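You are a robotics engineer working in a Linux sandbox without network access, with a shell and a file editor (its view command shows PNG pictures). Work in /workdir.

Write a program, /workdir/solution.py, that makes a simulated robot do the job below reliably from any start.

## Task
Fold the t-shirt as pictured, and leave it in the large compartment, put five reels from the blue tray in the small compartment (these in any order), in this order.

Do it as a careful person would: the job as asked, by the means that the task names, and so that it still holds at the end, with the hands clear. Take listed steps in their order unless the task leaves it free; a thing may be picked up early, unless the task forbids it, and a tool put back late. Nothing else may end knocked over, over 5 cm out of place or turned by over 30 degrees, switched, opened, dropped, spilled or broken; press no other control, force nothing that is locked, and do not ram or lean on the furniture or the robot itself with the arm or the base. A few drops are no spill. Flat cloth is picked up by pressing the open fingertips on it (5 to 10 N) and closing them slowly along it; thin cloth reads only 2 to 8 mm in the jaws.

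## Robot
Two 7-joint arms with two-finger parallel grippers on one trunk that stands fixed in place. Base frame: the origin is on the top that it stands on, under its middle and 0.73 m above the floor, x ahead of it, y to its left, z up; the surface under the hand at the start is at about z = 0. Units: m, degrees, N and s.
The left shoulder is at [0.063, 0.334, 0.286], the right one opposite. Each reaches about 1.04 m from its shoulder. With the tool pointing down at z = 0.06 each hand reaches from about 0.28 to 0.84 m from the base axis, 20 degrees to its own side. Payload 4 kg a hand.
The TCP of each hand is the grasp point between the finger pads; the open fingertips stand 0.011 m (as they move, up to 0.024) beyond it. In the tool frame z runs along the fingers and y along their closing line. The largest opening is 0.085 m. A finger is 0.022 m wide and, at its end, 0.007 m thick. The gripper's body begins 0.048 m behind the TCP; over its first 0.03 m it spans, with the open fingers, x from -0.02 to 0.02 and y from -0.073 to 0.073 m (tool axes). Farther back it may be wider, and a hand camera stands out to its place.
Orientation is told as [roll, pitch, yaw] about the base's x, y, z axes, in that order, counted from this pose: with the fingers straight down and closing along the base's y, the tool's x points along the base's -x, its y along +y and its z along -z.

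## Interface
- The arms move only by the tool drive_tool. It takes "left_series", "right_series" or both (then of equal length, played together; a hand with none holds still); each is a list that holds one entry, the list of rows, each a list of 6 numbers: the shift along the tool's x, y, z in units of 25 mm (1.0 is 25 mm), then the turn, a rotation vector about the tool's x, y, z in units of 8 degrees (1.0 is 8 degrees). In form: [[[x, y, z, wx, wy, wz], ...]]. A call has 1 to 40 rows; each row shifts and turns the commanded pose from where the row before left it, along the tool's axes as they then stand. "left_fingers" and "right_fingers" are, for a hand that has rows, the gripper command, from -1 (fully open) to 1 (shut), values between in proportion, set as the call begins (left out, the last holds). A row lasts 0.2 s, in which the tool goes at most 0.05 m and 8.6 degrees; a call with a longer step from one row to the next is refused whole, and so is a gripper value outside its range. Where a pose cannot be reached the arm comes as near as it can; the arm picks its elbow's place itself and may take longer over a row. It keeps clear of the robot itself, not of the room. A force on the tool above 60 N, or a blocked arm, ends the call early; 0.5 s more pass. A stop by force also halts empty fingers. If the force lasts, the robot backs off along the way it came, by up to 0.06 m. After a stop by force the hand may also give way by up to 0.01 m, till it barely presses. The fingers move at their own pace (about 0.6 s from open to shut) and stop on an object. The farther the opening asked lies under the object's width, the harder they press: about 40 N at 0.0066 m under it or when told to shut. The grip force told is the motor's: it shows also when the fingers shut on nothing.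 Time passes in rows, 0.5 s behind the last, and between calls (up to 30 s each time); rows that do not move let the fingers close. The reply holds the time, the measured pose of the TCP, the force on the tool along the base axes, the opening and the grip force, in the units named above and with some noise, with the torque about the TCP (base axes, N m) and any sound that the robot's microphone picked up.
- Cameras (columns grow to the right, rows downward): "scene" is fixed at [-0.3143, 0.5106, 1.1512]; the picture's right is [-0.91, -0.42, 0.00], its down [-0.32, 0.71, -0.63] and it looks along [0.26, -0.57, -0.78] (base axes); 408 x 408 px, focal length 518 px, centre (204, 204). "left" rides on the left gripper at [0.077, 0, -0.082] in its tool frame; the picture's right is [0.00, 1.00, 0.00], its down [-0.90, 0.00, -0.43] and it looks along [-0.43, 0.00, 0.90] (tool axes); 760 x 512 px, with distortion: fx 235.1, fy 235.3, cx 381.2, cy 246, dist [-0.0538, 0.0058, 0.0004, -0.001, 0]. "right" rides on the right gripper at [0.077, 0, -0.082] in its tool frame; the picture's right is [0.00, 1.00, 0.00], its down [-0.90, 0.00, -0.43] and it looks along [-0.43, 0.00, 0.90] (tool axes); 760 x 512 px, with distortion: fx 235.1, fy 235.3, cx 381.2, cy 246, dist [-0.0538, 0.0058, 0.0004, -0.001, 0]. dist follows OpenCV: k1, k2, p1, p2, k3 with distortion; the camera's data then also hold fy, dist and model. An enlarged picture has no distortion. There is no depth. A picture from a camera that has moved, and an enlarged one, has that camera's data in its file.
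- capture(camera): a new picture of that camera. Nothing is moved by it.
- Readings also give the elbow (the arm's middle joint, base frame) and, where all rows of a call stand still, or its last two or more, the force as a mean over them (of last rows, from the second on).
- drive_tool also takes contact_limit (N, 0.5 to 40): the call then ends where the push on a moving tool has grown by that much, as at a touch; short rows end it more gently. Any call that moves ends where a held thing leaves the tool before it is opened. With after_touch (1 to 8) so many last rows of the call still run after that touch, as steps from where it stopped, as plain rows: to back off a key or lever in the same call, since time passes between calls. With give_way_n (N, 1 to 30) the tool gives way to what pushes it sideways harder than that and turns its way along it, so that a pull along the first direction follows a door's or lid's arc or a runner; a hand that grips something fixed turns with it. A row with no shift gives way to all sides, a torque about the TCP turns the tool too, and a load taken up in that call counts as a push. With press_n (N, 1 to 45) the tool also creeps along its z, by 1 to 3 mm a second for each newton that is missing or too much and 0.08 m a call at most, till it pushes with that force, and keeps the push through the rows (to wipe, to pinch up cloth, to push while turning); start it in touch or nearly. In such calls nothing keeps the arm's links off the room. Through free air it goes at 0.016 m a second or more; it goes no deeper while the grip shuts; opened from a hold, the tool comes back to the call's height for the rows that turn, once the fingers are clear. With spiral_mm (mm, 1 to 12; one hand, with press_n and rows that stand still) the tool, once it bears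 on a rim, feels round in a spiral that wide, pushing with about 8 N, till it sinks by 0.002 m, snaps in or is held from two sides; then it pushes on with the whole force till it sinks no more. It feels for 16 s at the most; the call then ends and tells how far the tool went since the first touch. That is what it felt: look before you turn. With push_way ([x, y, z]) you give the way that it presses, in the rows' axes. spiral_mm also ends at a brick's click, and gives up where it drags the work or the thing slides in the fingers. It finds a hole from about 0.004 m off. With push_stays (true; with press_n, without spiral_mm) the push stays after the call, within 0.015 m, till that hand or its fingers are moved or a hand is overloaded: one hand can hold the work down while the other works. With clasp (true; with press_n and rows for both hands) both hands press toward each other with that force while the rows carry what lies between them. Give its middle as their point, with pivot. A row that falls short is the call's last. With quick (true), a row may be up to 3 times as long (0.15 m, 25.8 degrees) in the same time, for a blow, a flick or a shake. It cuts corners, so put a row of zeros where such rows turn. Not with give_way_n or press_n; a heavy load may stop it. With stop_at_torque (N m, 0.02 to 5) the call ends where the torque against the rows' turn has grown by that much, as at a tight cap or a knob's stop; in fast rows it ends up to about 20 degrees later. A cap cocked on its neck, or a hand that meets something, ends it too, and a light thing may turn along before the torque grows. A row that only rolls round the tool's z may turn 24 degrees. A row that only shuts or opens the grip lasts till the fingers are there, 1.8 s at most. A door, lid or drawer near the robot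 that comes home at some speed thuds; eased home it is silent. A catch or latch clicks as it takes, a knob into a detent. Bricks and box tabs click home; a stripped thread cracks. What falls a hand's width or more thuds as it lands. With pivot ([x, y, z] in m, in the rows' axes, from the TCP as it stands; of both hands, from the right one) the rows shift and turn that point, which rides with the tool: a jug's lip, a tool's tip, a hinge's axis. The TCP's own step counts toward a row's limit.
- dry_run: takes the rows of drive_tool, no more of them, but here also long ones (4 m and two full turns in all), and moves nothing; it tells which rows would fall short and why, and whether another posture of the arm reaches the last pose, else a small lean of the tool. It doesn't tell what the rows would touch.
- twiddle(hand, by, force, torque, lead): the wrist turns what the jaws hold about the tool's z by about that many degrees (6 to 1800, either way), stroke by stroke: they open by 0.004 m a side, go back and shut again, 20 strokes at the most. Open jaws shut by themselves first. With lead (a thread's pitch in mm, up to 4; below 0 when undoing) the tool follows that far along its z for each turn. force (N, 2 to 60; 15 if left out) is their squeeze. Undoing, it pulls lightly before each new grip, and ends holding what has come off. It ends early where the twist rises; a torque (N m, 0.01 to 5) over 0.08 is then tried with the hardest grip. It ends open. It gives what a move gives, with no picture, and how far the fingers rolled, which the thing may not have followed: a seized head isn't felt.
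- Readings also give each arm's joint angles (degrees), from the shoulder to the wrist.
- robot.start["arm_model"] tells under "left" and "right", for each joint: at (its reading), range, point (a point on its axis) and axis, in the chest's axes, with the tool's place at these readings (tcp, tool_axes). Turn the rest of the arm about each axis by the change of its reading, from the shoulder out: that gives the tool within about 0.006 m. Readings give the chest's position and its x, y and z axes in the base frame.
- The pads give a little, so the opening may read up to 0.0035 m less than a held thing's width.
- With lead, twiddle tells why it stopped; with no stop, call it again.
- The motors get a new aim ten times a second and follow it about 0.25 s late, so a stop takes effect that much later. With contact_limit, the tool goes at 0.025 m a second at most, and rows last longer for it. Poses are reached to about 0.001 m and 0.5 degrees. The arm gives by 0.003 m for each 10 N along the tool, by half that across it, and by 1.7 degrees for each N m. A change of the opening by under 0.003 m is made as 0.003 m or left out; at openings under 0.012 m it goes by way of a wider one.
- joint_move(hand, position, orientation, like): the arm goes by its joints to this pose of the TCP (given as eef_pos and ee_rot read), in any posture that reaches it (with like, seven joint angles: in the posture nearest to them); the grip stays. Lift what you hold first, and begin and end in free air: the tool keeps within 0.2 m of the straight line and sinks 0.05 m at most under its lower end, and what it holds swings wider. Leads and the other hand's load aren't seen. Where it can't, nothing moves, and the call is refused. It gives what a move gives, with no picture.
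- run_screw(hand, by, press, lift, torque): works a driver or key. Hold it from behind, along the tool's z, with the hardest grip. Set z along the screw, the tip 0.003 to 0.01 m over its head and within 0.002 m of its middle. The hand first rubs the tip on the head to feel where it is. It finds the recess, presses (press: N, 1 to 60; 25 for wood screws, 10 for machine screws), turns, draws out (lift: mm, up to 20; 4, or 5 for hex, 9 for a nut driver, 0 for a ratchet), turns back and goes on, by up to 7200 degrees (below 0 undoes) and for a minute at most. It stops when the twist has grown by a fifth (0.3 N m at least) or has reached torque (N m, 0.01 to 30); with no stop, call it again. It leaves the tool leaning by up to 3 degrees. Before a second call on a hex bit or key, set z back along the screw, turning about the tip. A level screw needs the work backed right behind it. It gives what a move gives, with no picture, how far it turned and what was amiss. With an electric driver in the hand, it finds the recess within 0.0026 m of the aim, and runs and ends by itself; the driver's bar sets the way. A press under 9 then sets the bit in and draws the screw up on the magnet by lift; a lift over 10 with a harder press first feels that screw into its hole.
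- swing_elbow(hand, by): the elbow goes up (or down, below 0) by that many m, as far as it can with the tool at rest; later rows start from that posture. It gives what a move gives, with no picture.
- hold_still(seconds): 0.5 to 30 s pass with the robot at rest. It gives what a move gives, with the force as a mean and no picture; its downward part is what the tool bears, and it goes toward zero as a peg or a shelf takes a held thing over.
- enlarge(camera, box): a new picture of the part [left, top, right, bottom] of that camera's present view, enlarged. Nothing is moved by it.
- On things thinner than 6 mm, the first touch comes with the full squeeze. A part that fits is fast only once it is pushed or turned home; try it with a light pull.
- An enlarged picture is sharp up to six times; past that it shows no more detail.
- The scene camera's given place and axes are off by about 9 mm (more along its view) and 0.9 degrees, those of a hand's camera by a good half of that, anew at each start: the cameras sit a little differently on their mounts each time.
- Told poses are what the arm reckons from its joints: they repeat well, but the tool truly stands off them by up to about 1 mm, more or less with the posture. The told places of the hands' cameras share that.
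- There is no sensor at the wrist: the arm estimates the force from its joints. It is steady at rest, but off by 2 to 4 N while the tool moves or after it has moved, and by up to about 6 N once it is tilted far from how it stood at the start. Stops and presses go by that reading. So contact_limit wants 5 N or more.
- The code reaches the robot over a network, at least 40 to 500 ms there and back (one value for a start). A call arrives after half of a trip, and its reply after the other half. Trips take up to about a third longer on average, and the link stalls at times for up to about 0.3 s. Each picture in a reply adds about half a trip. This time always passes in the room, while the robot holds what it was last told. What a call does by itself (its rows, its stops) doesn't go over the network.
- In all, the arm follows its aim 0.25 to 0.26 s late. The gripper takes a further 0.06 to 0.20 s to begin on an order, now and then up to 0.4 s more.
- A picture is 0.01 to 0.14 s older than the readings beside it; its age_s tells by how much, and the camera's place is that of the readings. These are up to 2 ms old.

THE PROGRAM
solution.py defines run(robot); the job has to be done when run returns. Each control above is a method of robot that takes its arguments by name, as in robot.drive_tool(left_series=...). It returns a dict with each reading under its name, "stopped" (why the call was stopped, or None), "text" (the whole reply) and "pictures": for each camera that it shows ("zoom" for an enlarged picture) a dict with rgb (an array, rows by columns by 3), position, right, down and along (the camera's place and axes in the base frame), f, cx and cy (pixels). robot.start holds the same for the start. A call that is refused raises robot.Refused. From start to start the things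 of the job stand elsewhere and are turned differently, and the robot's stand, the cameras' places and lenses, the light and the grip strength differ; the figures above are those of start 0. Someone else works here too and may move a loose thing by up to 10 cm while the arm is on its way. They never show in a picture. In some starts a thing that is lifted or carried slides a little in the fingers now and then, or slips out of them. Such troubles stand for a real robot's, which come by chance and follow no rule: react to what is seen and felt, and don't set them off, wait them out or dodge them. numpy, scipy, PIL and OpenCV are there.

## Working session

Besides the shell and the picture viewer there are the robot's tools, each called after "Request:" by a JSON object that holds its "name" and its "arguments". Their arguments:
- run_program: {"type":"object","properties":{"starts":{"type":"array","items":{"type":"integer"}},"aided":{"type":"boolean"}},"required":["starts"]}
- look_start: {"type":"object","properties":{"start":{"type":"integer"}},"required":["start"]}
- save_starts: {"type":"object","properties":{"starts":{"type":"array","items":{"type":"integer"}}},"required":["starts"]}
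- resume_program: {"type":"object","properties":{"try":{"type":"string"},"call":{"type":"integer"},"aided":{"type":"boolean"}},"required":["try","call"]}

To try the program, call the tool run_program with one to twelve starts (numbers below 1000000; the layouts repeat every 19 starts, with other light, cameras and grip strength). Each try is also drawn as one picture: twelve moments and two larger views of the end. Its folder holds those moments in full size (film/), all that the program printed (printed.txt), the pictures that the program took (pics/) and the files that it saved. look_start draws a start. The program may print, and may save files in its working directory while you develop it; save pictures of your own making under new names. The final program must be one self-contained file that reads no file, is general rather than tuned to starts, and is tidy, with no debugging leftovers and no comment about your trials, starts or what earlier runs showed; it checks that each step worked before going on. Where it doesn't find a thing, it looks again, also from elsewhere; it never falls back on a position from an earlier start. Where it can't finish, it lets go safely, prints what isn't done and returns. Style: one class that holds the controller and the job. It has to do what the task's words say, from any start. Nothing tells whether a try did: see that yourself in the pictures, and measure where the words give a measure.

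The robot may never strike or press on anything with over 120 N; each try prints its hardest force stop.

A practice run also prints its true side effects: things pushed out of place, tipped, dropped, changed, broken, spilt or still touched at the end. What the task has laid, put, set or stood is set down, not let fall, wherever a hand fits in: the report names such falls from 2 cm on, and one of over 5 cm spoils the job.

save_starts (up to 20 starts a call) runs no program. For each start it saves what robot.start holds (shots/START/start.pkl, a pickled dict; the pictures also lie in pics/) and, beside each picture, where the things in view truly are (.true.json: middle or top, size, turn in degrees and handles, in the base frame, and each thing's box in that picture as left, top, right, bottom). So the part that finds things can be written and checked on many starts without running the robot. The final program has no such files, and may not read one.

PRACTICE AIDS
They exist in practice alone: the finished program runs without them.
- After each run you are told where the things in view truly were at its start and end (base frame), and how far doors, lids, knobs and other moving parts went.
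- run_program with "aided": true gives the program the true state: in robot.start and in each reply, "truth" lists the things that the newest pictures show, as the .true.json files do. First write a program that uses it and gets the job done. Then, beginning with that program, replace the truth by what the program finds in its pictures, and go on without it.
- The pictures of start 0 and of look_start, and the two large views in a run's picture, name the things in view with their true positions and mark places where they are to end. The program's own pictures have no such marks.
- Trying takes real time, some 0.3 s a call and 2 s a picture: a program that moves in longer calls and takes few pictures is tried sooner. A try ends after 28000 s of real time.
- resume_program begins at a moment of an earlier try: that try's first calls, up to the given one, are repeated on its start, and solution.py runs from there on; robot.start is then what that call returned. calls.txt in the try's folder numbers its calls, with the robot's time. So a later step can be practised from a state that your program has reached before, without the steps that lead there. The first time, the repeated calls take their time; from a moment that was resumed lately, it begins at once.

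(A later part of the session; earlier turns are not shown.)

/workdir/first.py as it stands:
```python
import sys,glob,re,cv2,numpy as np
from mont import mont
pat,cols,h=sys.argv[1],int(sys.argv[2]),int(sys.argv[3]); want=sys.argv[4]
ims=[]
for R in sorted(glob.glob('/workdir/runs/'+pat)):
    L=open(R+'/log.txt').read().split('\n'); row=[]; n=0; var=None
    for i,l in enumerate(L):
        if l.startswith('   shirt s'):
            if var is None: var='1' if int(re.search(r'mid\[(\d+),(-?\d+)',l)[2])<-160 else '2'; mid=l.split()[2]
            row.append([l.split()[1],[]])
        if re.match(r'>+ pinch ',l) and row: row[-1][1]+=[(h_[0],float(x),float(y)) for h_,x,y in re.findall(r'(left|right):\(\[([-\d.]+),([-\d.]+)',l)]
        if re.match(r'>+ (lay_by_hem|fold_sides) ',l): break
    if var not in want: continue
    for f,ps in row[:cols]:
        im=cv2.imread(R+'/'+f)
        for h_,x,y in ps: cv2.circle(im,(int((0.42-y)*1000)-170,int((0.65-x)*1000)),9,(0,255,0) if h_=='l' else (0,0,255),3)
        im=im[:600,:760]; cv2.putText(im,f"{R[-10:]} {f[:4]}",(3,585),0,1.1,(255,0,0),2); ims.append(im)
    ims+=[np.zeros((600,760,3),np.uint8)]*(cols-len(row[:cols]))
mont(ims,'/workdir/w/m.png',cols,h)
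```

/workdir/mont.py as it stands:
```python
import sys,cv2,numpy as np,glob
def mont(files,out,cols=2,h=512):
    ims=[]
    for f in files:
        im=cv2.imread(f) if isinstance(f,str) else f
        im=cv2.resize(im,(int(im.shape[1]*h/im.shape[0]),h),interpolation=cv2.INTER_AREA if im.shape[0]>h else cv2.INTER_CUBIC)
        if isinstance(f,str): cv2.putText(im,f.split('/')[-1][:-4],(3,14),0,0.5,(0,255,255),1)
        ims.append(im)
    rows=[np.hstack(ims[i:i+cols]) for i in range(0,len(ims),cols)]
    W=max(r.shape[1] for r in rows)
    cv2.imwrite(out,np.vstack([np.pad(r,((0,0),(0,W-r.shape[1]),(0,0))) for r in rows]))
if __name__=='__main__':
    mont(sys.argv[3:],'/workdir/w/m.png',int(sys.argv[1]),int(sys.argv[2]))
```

View /workdir/w/m1.png

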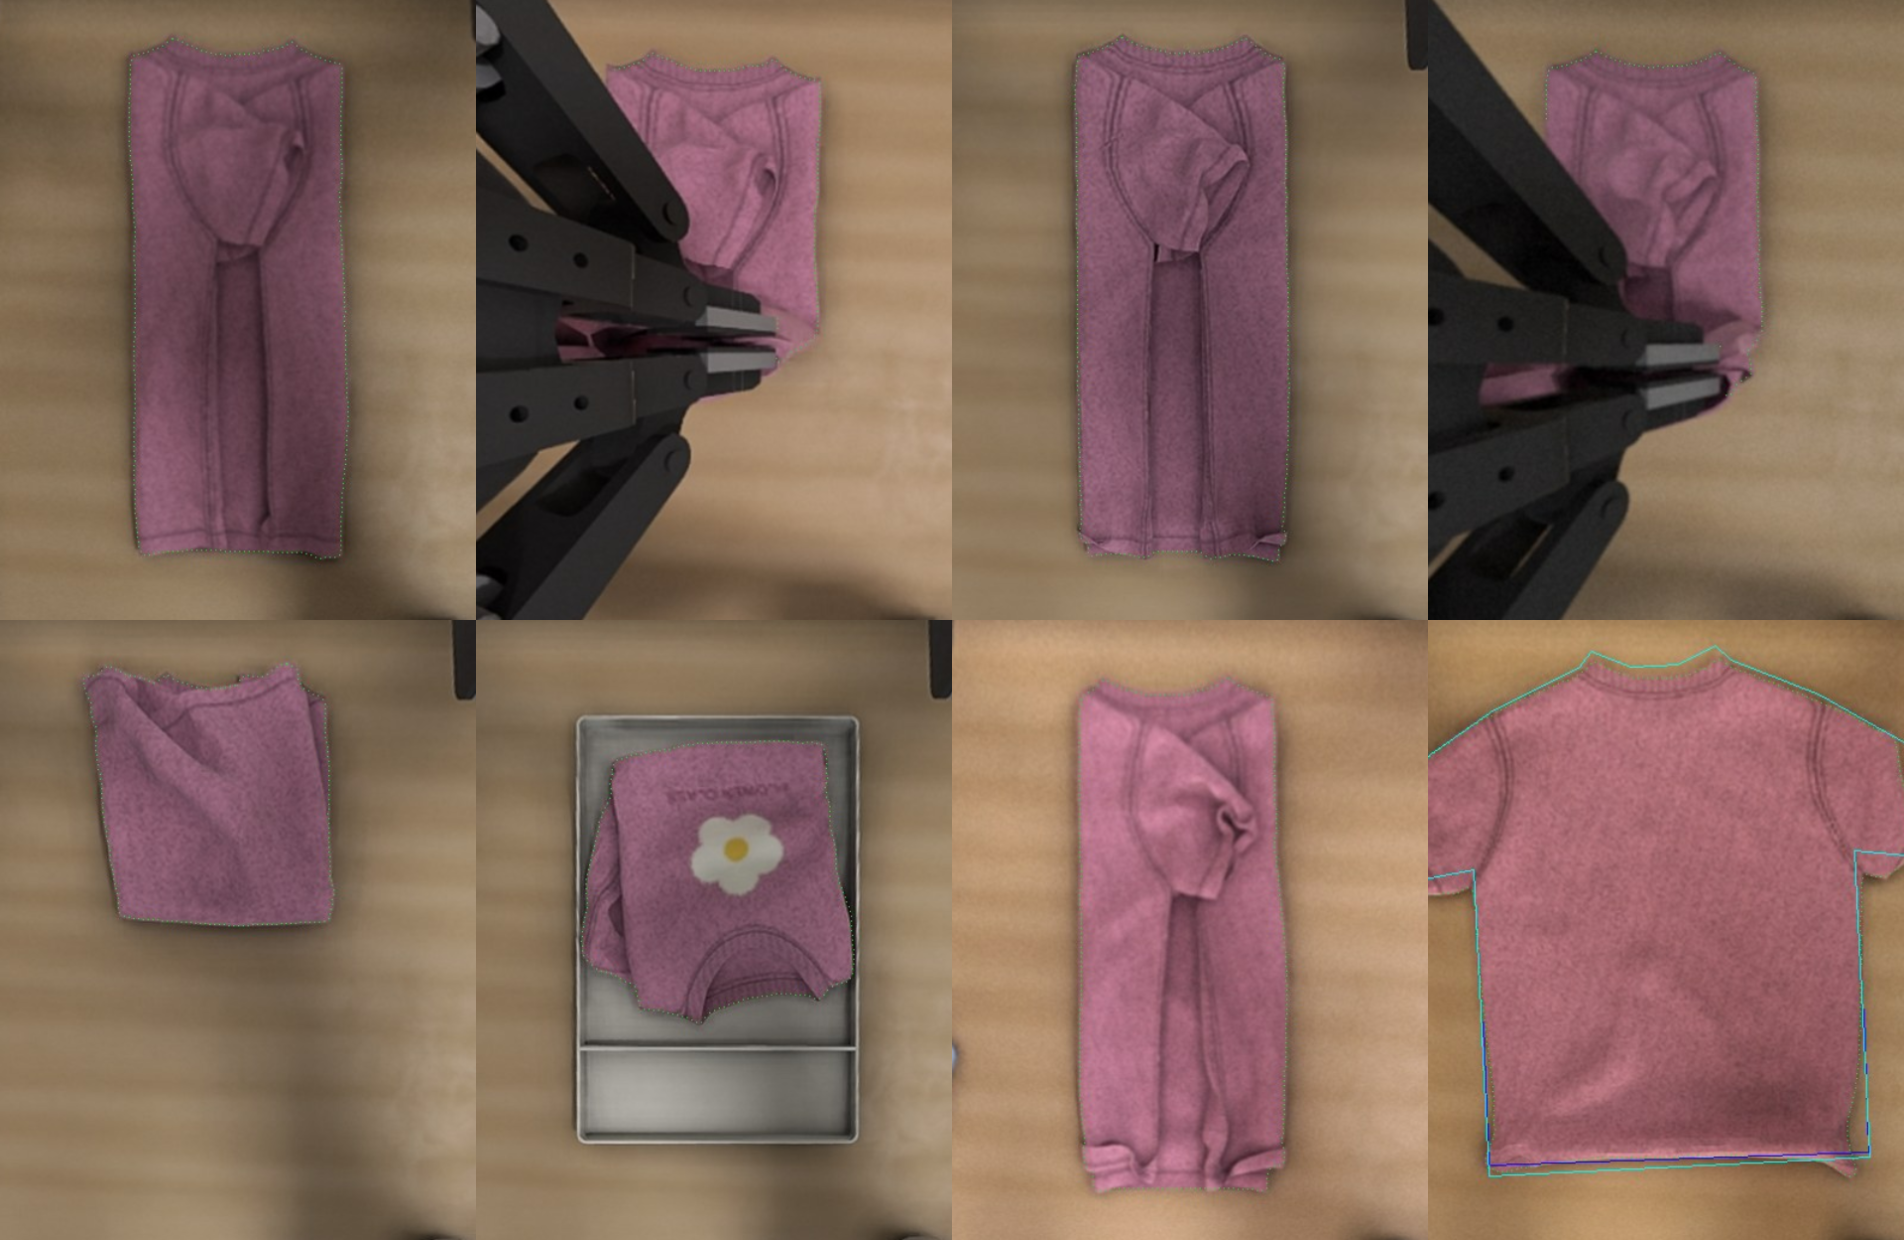

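View /workdir/w/m2.png

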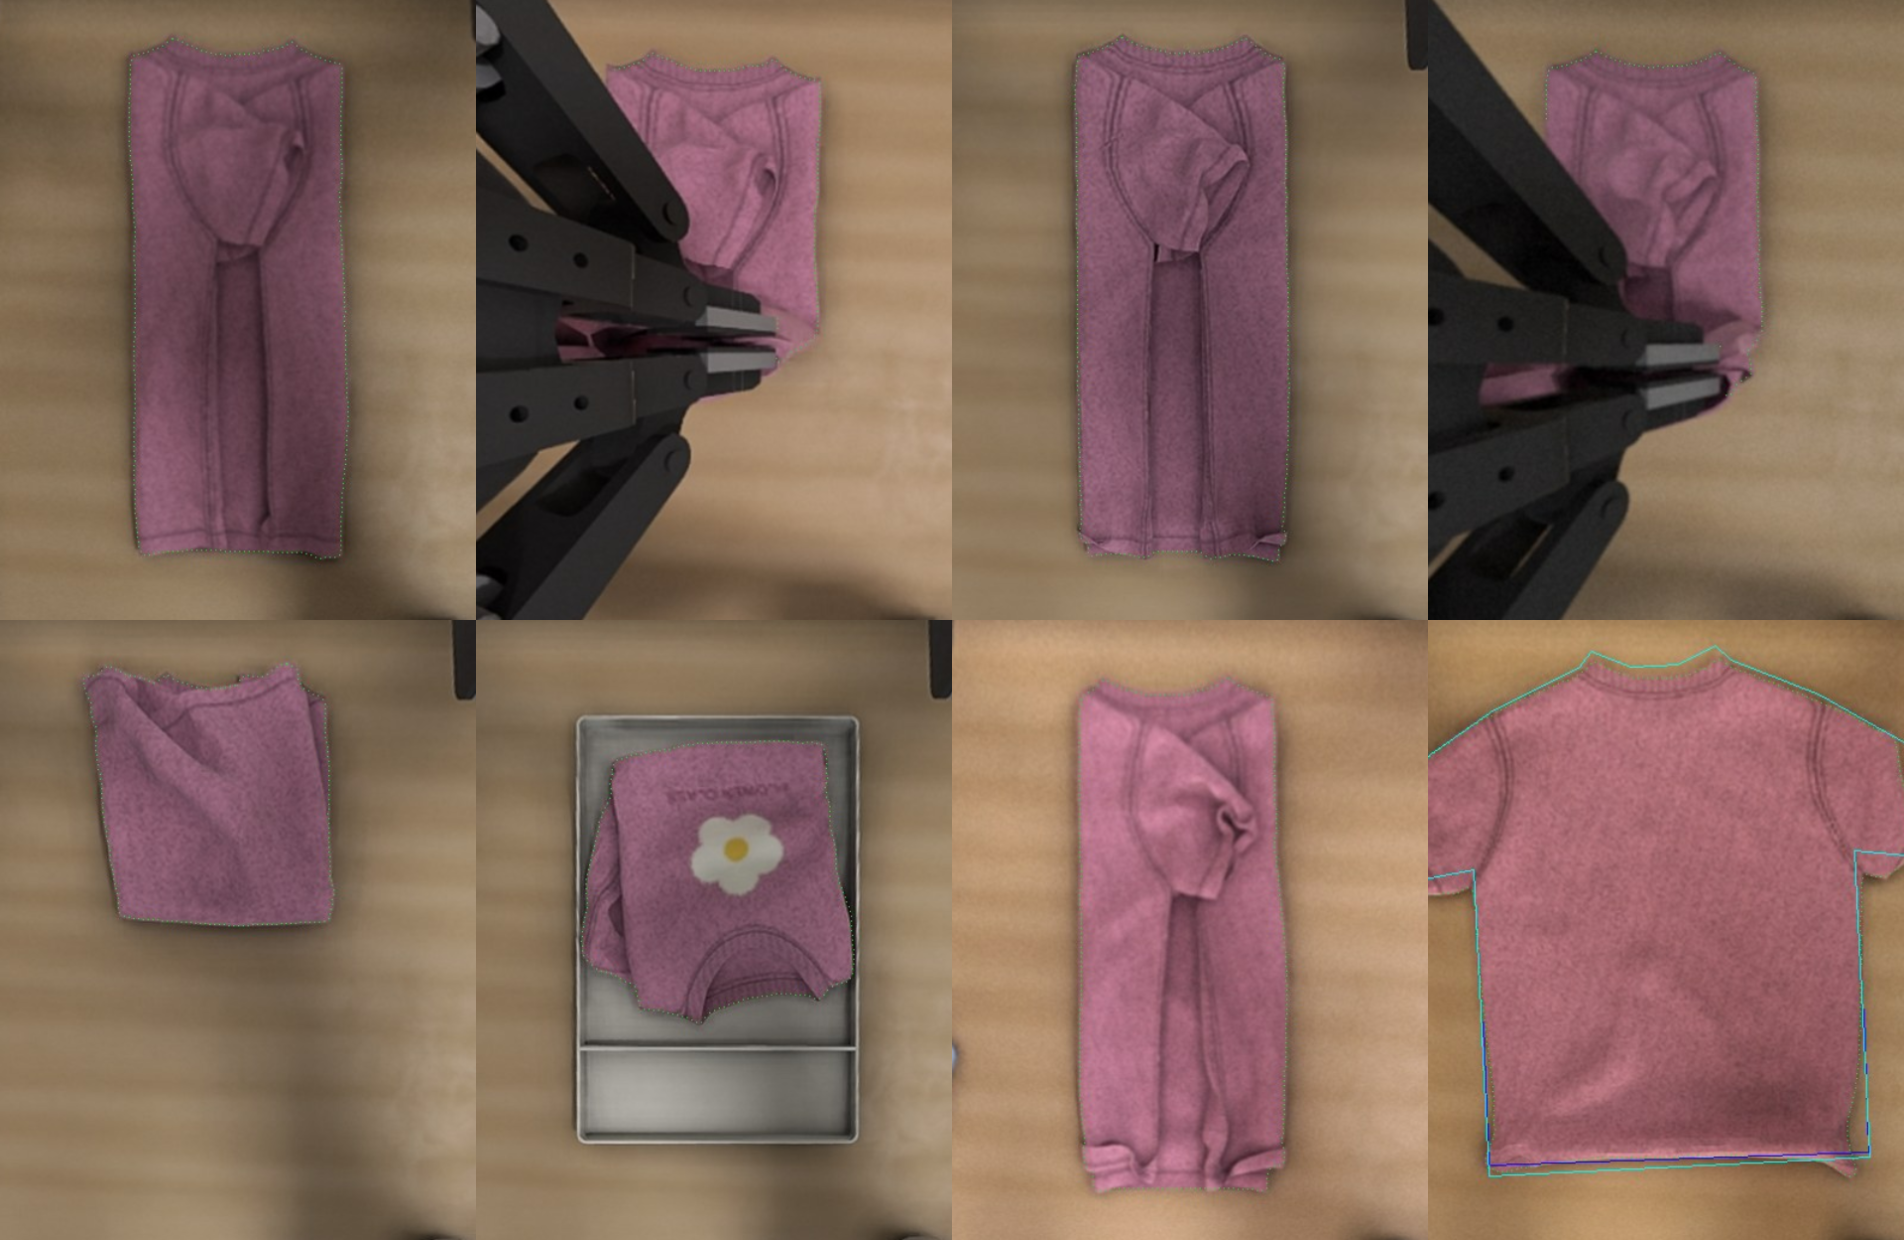

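```bash
cd /workdir && sed -i "s/if var not in want: continue/if var is None or var not in want: continue/" first.py && python first.py '02[35]*' 6 150 1 && cp w/m.png w/m1.png && python first.py '02[35]*' 6 150 2 && cp w/m.png w/m2.png && python -c "
import cv2
for f in('m1','m2'): print(cv2.imread(f'/workdir/w/{f}.png').shape)"
```

```text
(1800, 1140, 3)
(1500, 1140, 3)
```

View /workdir/w/m1.png

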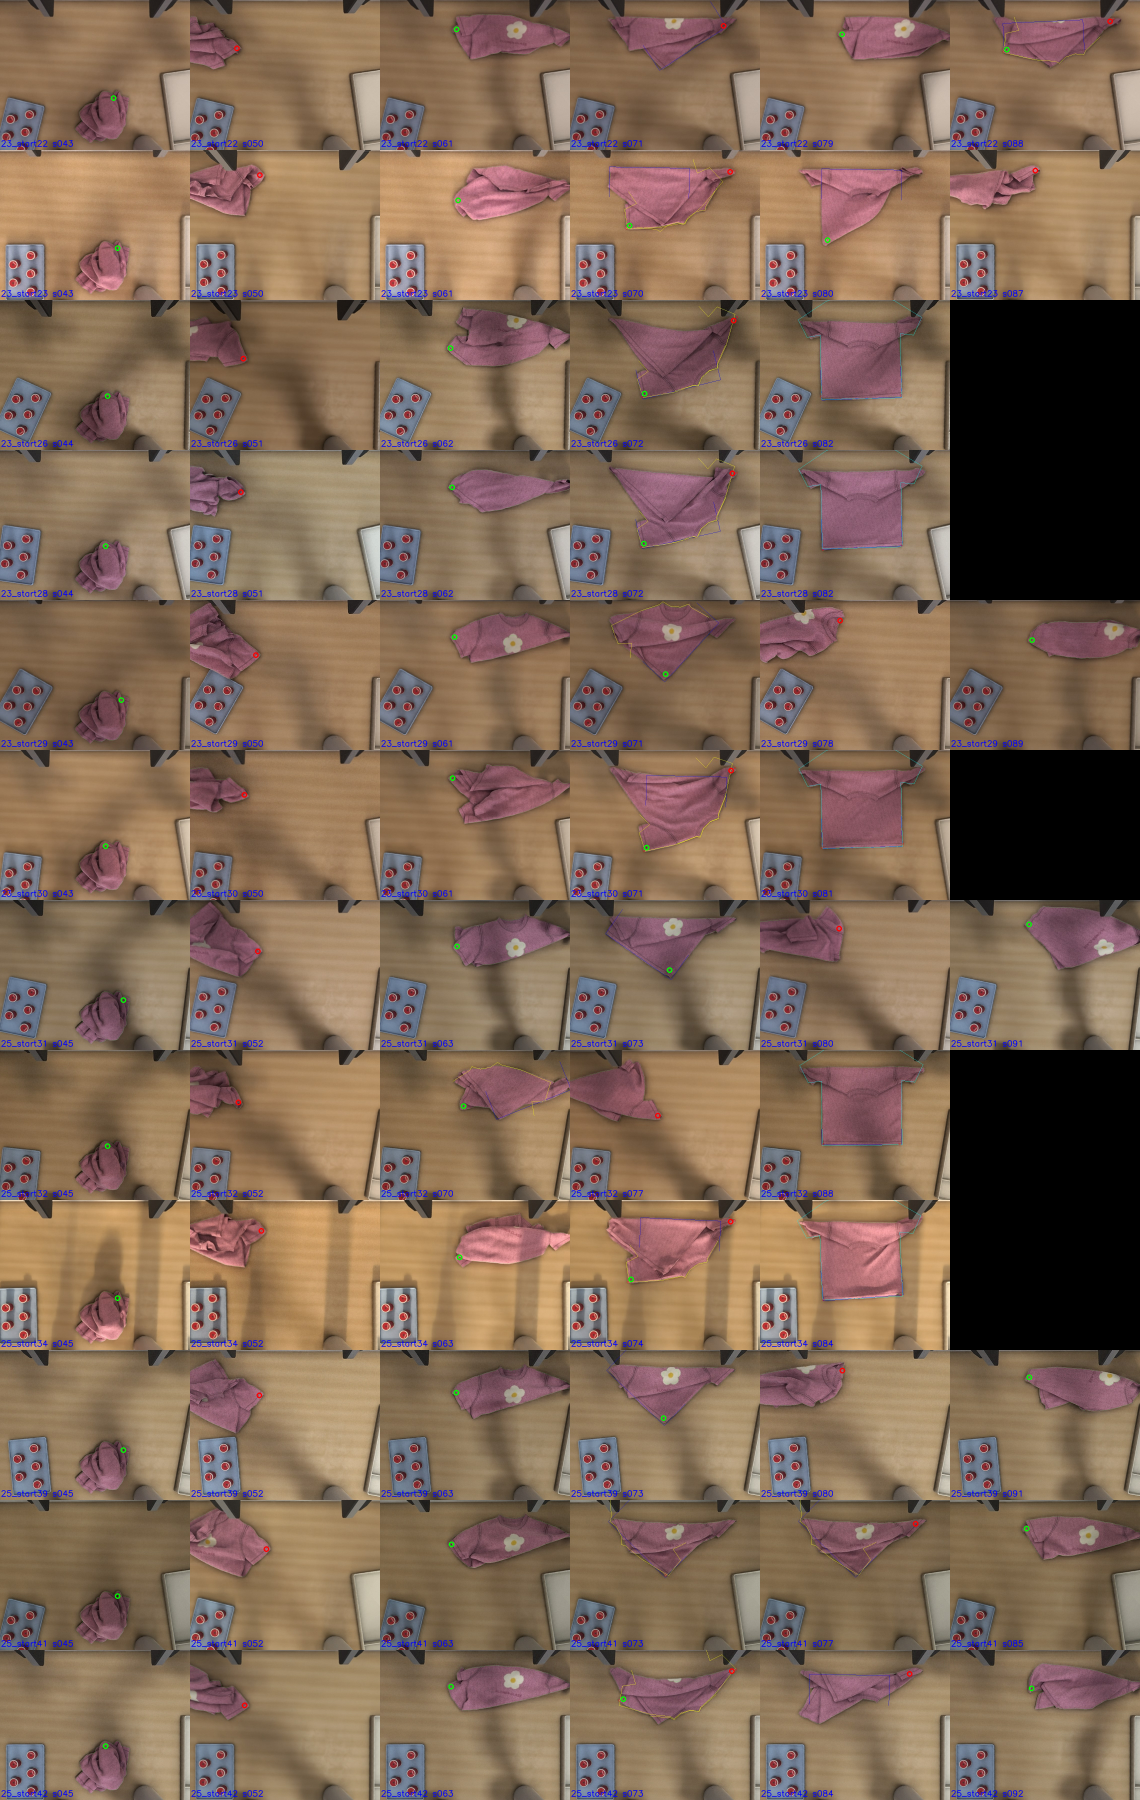

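View /workdir/w/m2.png

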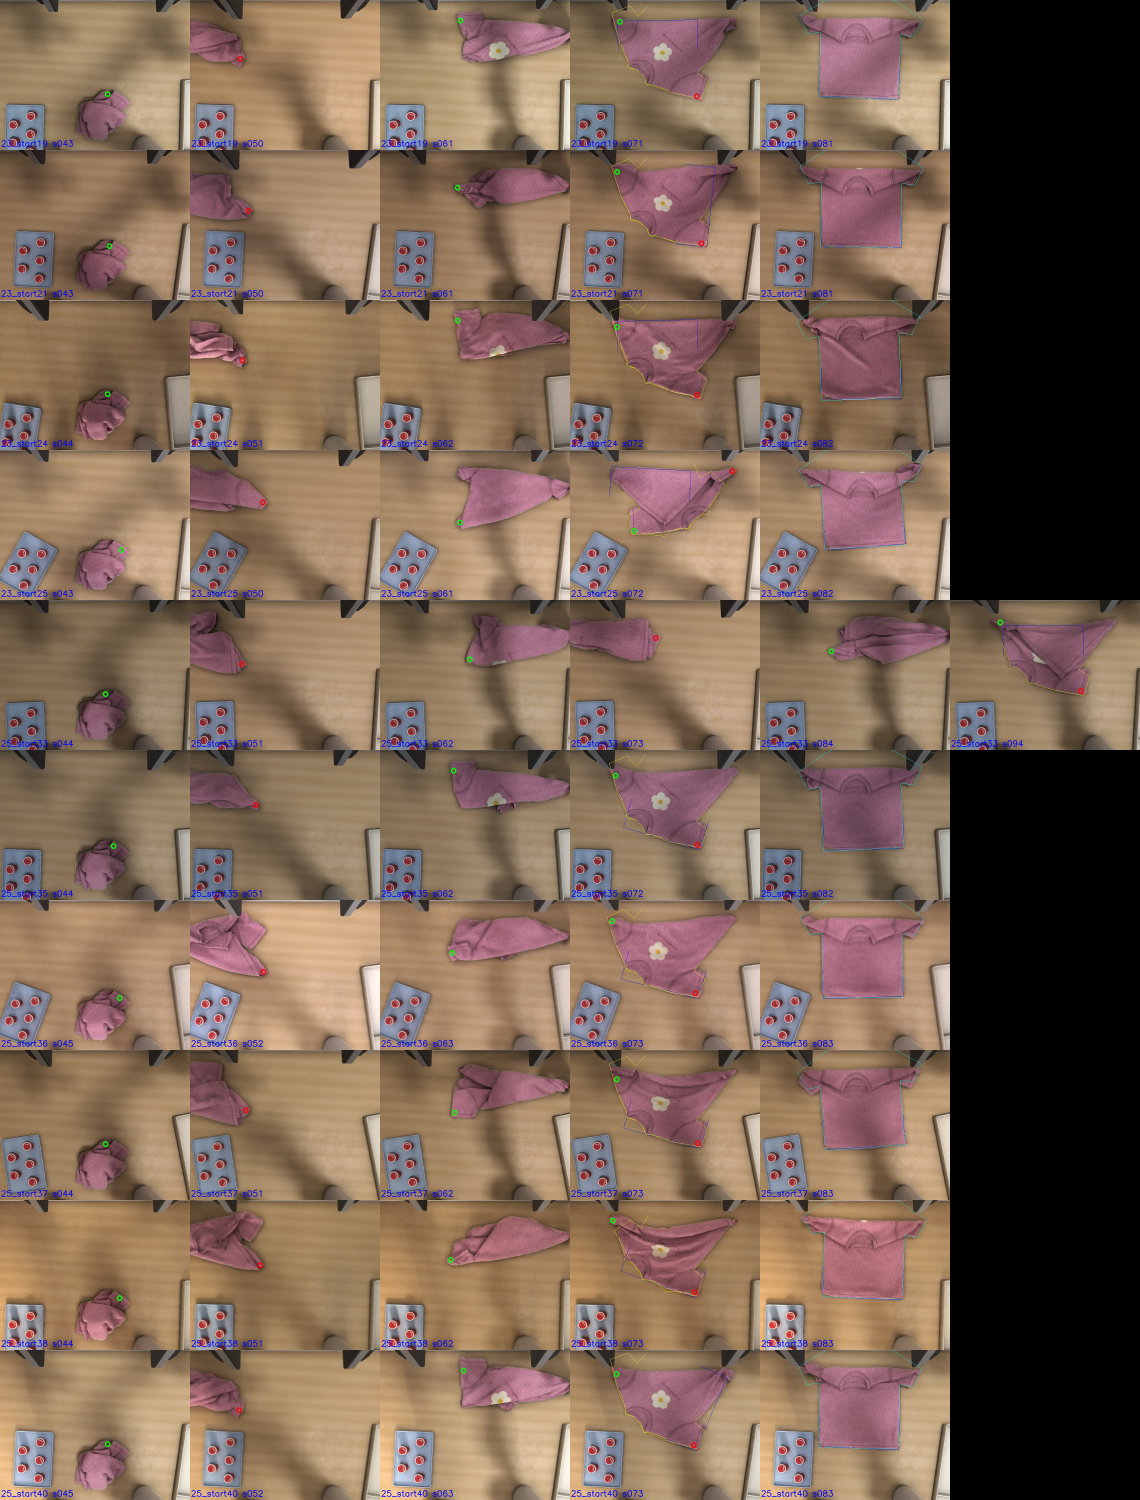

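```bash
cd /workdir && wc -l src/*.py && cat src/70_spread.py
```

```text
  160 src/00_head.py
   66 src/10_view.py
   42 src/12_mount.py
  104 src/14_find.py
  124 src/16_shirt.py
  161 src/50_motion.py
   85 src/55_posture.py
   85 src/60_look.py
  101 src/65_rigid.py
  225 src/70_spread.py
  187 src/75_fold.py
  131 src/80_reels.py
   56 src/90_job.py
 1527 total
    # ------------------------------------------------------------ taking hold of cloth

    def pinch(self, grips, gap=0.032, height=0.1):
        """Press the open fingertips on the cloth and close them; the grips have the tips on the bench."""
        self.travel({hand: raised(grip, 0.03) for hand, grip in grips.items()}, dict.fromkeys(grips, gap), height)
        lows = {hand: raised(grip, 0.0005 + 0.008 * abs(grip[1][2, 0]) + 0.4 * gap * abs(grip[1][2, 1]))
                for hand, grip in grips.items()}
        for _ in grips:
            if not self.drive({hand: [low] for hand, low in lows.items()}, 0.05, contact_limit=20):
                break
            for hand in grips:
                push = self.state[hand + "_wrist_force"][2]
                if push > 15:
                    lows[hand] = raised(self.pose(hand), 0.0002 * (push - 10))
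        else:
            self.drive({hand: [low] for hand, low in lows.items()}, 0.02)
        self.jaws(dict.fromkeys(grips, 0))
        self.check_hold(grips)

    def check_hold(self, hands):
        for hand in hands:
            if not self.holds(hand):
                raise Failed(f"the {hand} hand has no hold of the cloth")

    def carry(self, steps, speed=0.2, spin=40.0, **options):
        """Take cloth through these steps."""
        self.move(together(steps), speed, spin, **options)
        self.check_hold(steps[0])

    def release(self, hands, stroke=(0.0, 0.0), gap=0.02):
        """Let cloth go, stroking its edge down along the way."""
        self.jaws(dict.fromkeys(hands, gap))
        self.move({hand: [self.pose(hand)[0] + at(stroke, 0.004), self.pose(hand)[0] + at(1.2 * np.array(stroke), 0.06)]
                   for hand in hands}, 0.12)

    def facing(self, centre, z, half, angle=0.0, lean=0.0, inward=90):
        """Both hands at the ends of a level line, their cameras turned inward by so many degrees."""
        across = heading(90 + angle)
        return {hand: self.fingers_at(hand, np.array(centre) + s * half * across, z, heading(angle - s * inward),
                                      (lean, 0.0)) for hand, s in SIDE.items()}

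    def straight_up(self, hands, z):
        return {hand: self.fingers_at(hand, self.tips(hand)[:2], z, self.pose(hand)[1][:2, 0]) for hand in hands}

    # ------------------------------------------------------------ spreading the shirt

    def draw_out(self, hand):
        """Let the shirt hang from one hand, and lay it out along the wall as a rope."""
        s = SIDE[hand]
        start = -0.22 if hand == "left" else 0.04

        def step(x, along, z):
            return {hand: self.fingers_at(hand, (x, start + s * along), z, (0, -s))}
        self.carry([self.straight_up([hand], max(0.3, self.tips(hand)[2])), step(0.47, 0.0, 0.54)], 0.28, 50, rest=2)
        self.carry([step(0.5, 0.35, 0.16), step(0.5, 0.55, 0.02)], 0.28, 50)

    def put_down_cloth(self):
        """After a miss or a slip: lay down what the hands still hold, clear of the trays."""
        holding = [hand for hand in HANDS if self.holds(hand)]
        empty = [hand for hand in HANDS if hand not in holding]
        if empty:
            self.jaws({hand: max(self.gap(hand), 0.03) for hand in empty})
        for hand in empty:
            self.lift_off(hand)
        if max((self.tips(hand)[2] for hand in holding), default=0.0) > 0.06:
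            if empty:
                self.rest(*empty)
                self.draw_out(holding[0])
            else:
                half = np.linalg.norm(self.tips("left") - self.tips("right")) / 2
                self.carry([self.facing((0.45, MIDDLE), z, max(half, 0.13)) for z in (0.3, 0.05)])
        if holding:
            self.release(holding, gap=0.04)

    def first_hold(self, shirt):
        """Take the crumpled shirt at a place that stands out from it. Returns the hand."""
        inner = ndimage.binary_erosion(shirt.mask, disc(14))
        points = shirt.view.xy[::8, ::8][inner[::8, ::8]]
        worth = np.linalg.norm(points - shirt.middle, axis=1) - 0.4 * np.linalg.norm(points - (0.33, MIDDLE), axis=1)
        tray = np.abs(own(self.place["kit tray"], points)) - TRAY[:2]
        worth -= np.abs(tray.max(1)) < 0.035
        for reel in self.reels:
            worth -= np.linalg.norm(points - reel, axis=1) < 0.07
        worth -= (points[:, 0] > 0.565) | (points[:, 0] < 0.15)
        point = points[np.argmax(worth + 0.02 * np.random.rand(len(points)))]
        point[0] = min(point[0], 0.565)
        hand = "left" if point[1] > -0.27 else "right"
        if hand == "right":
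            self.rest()
        self.pinch({hand: self.fingers_at(hand, point, 0.0, (0, -SIDE[hand]), level=True)}, 0.04, 0.18)
        return hand

    def tip_grip(self, hand, shirt, tip):
        point = bite(shirt, tip)
        return self.fingers_at(hand, (min(point[0], 0.568), point[1]), 0.0, (0, -SIDE[hand]), level=True)

    def shake_out(self, shirt):
        """Hang the shirt from one lowest point after another, till the hands hold two far corners."""
        hand = self.first_hold(shirt)
        for turns in range(5):
            other = HANDS[1 - HANDS.index(hand)]
            self.draw_out(hand)
            rope = shirt_in(self.overview(other))
            if rope is None:
                raise Failed("the shirt is out of sight")
            distances = np.linalg.norm(rope.border - self.tips(hand)[:2], axis=1)
            self.pinch({other: self.tip_grip(other, rope, rope.border[np.argmax(distances)])}, 0.036)
            if distances.max() > 0.44 or turns == 4:
                break
            self.release([hand], gap=0.04)
            self.rest(hand)
            hand = other
        self.lay_between()

    def lay_between(self):
        """Lift the shirt between both hands, and lay what hangs from them toward the robot."""
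        half = min(np.linalg.norm(self.tips("left") - self.tips("right")) + 0.01, 0.46) / 2
        way = [self.facing((x, MIDDLE - 0.01), z, half) for x, z in
               ((0.38, 0.4), (0.24, 0.345), (0.27, 0.24), (0.48, 0.06), (0.56, 0.016))]
        self.carry([self.straight_up(HANDS, 0.2)] + way, 0.23)
        self.release(HANDS, gap=0.04)

    def take_sleeves(self, shirt, pose, side):
        """Take both sleeves' tips, one of which lies free on this side of the shirt."""
        free, other = (placed(pose, (SLEEVE_TIP[0], s * SLEEVE_TIP[1])) for s in (side, -side))
        way = unit(free - placed(pose, (0.27, 0.0)))
        free = tip_near(shirt, free, way, 0.05)
        tips = sorted([free, tip_near(shirt, other, unit(other - free), 0.1)], key=lambda tip: -tip[1])
        self.rest()
        self.pinch({hand: self.tip_grip(hand, shirt, tip) for hand, tip in zip(HANDS, tips)}, 0.036)

    def take_hem(self, shirt, pose):
        """Take the hem's corners. Returns half the span between the hands."""
        grips = {}
        for hand, s in SIDE.items():
            inward = heading(pose[2] - s * 45)
            corner = tip_near(shirt, placed(pose, (0.0, s * HEM_HALF)), -inward, 0.035)
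            grips[hand] = self.fingers_at(hand, corner + 0.019 * inward, 0.0, inward, level=True)
        self.rest()
        self.pinch(grips, 0.034)
        return min(np.linalg.norm(self.tips("left") - self.tips("right")), 0.294) / 2

    def by_hem(self, half, *places):
        """Steps with the hem stretched between the hands: x, z, and perhaps y and a turn."""
        steps = []
        for x, z, *more in places:
            y, angle = more or (MIDDLE, 0.0)
            steps.append(self.facing((x, y), z, half, angle, np.interp(x, (0.45, 0.595), (0.0, 0.5)), 45))
        return steps

    def lay_by_hem(self, shirt, pose):
        """Hang the shirt from its hem, and lay it face down with the collar toward the wall.

        Its sleeves droop to the side that lay below, and would be tucked under. So the shirt is
        first laid half down the other way, which swings them over.
        """
        face_up = print_share(shirt, pose, 0.2, 0.35) > 0.7
        half = self.take_hem(shirt, pose)
        turns = np.linspace(pose[2], 0.0, 1 + int(abs(pose[2]) / 40))
        way = [self.straight_up(HANDS, 0.13)] + self.by_hem(half, *[(0.38, 0.465, MIDDLE, a * (len(turns) > 1)) for a in turns])
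        if not face_up:
            self.carry(way + self.by_hem(half, *self.rock), 0.22)
            self.carry(self.by_hem(half, *self.lay), 0.22)
            seen = shirt_in(self.picture("left"))
            face_up = bool(seen) and np.sum(seen.pale & seen.mask) * seen.view.res ** 2 > 0.3 * PRINT_AREA
            way = self.by_hem(half, (0.42, 0.465))
        if face_up:
            self.carry(way + self.by_hem(half, (0.405, 0.46, -0.19, 45), (0.405, 0.43, -0.22, 90),
                                         (0.405, 0.2, -0.22, 90), (0.405, 0.016, -0.04, 90)), 0.22)
        else:
            self.carry(self.by_hem(half, (0.26, 0.08), (0.188, 0.018)))
        self.release(HANDS, gap=0.04)

    rock = ((0.33, 0.44), (0.55, 0.22), (0.42, 0.36), (0.42, 0.465))
    lay = ((0.595, 0.45), (0.595, 0.4), (0.525, 0.33), (0.37, 0.18))

    @staticmethod
    def flatness(shirt, pose):
        """0 unless the shirt lies spread face down with room to fold it, 2 if its cuffs show too, else 1."""
        pose, share = settle(shirt, WHOLE, pose)
        pattern = np.array(WHOLE, np.float32)
        beyond = max(-cv2.pointPolygonTest(pattern, point, True) for point in own(pose, shirt.border).tolist())
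        sleeves = min(extent(shirt, pose, [(0.31, 0.0)], (0, s))[0] for s in (1, -1))
        flat = (share > 0.7 and beyond < 0.02 and sleeves > 0.175 and print_share(shirt, pose, 0.2, 0.35) < 0.3
                and 0.145 < pose[0] < 0.19 and abs(pose[1] - MIDDLE) < 0.03 and abs(pose[2]) < 7)
        return flat * (1 + (sleeves > 0.22))

    def spread(self):
        """Work the shirt from whatever state it is in until it lies flat. Returns its pose."""
        by_hem = by_sleeves = 0
        while self.state["time"] < PATIENCE:
            shirt = self.see_shirt()
            pose, share = match(shirt, HEM)
            corners = placed(pose, HEM[1:3])
            hem_free = (share > 0.85 and -110 < pose[2] < 45
                        and np.all((corners > (0.13, -0.4)) & (corners < (0.59, 0.1))))
            if hem_free and self.flatness(shirt, pose) > (by_hem < 4):
                return settle(shirt, WHOLE, pose)[0]
            fits = {side: match(shirt, corners) for side, corners in SHOULDERS.items()}
            side = max(fits, key=lambda s: fits[s][1])
            try:
                if hem_free and by_hem < 5:
                    by_hem += 1
                    self.lay_by_hem(shirt, pose)
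                elif fits[side][1] > 0.6 and abs(fits[side][0][2]) > 90 and not by_sleeves:
                    by_sleeves += 1
                    self.take_sleeves(shirt, fits[side][0], side)
                    self.lay_between()
                else:
                    by_hem = by_sleeves = 0
                    self.shake_out(shirt)
            except Failed as trouble:
                self.recover(trouble)
        raise Failed("the shirt would not lie flat")

    def recover(self, trouble):
        """Go on after a step with the cloth that did not work out."""
        print(f"Trying again: {trouble}")
        for _ in range(3):
            try:
                return self.put_down_cloth()
            except Failed:
                continue
        self.let_go()
```

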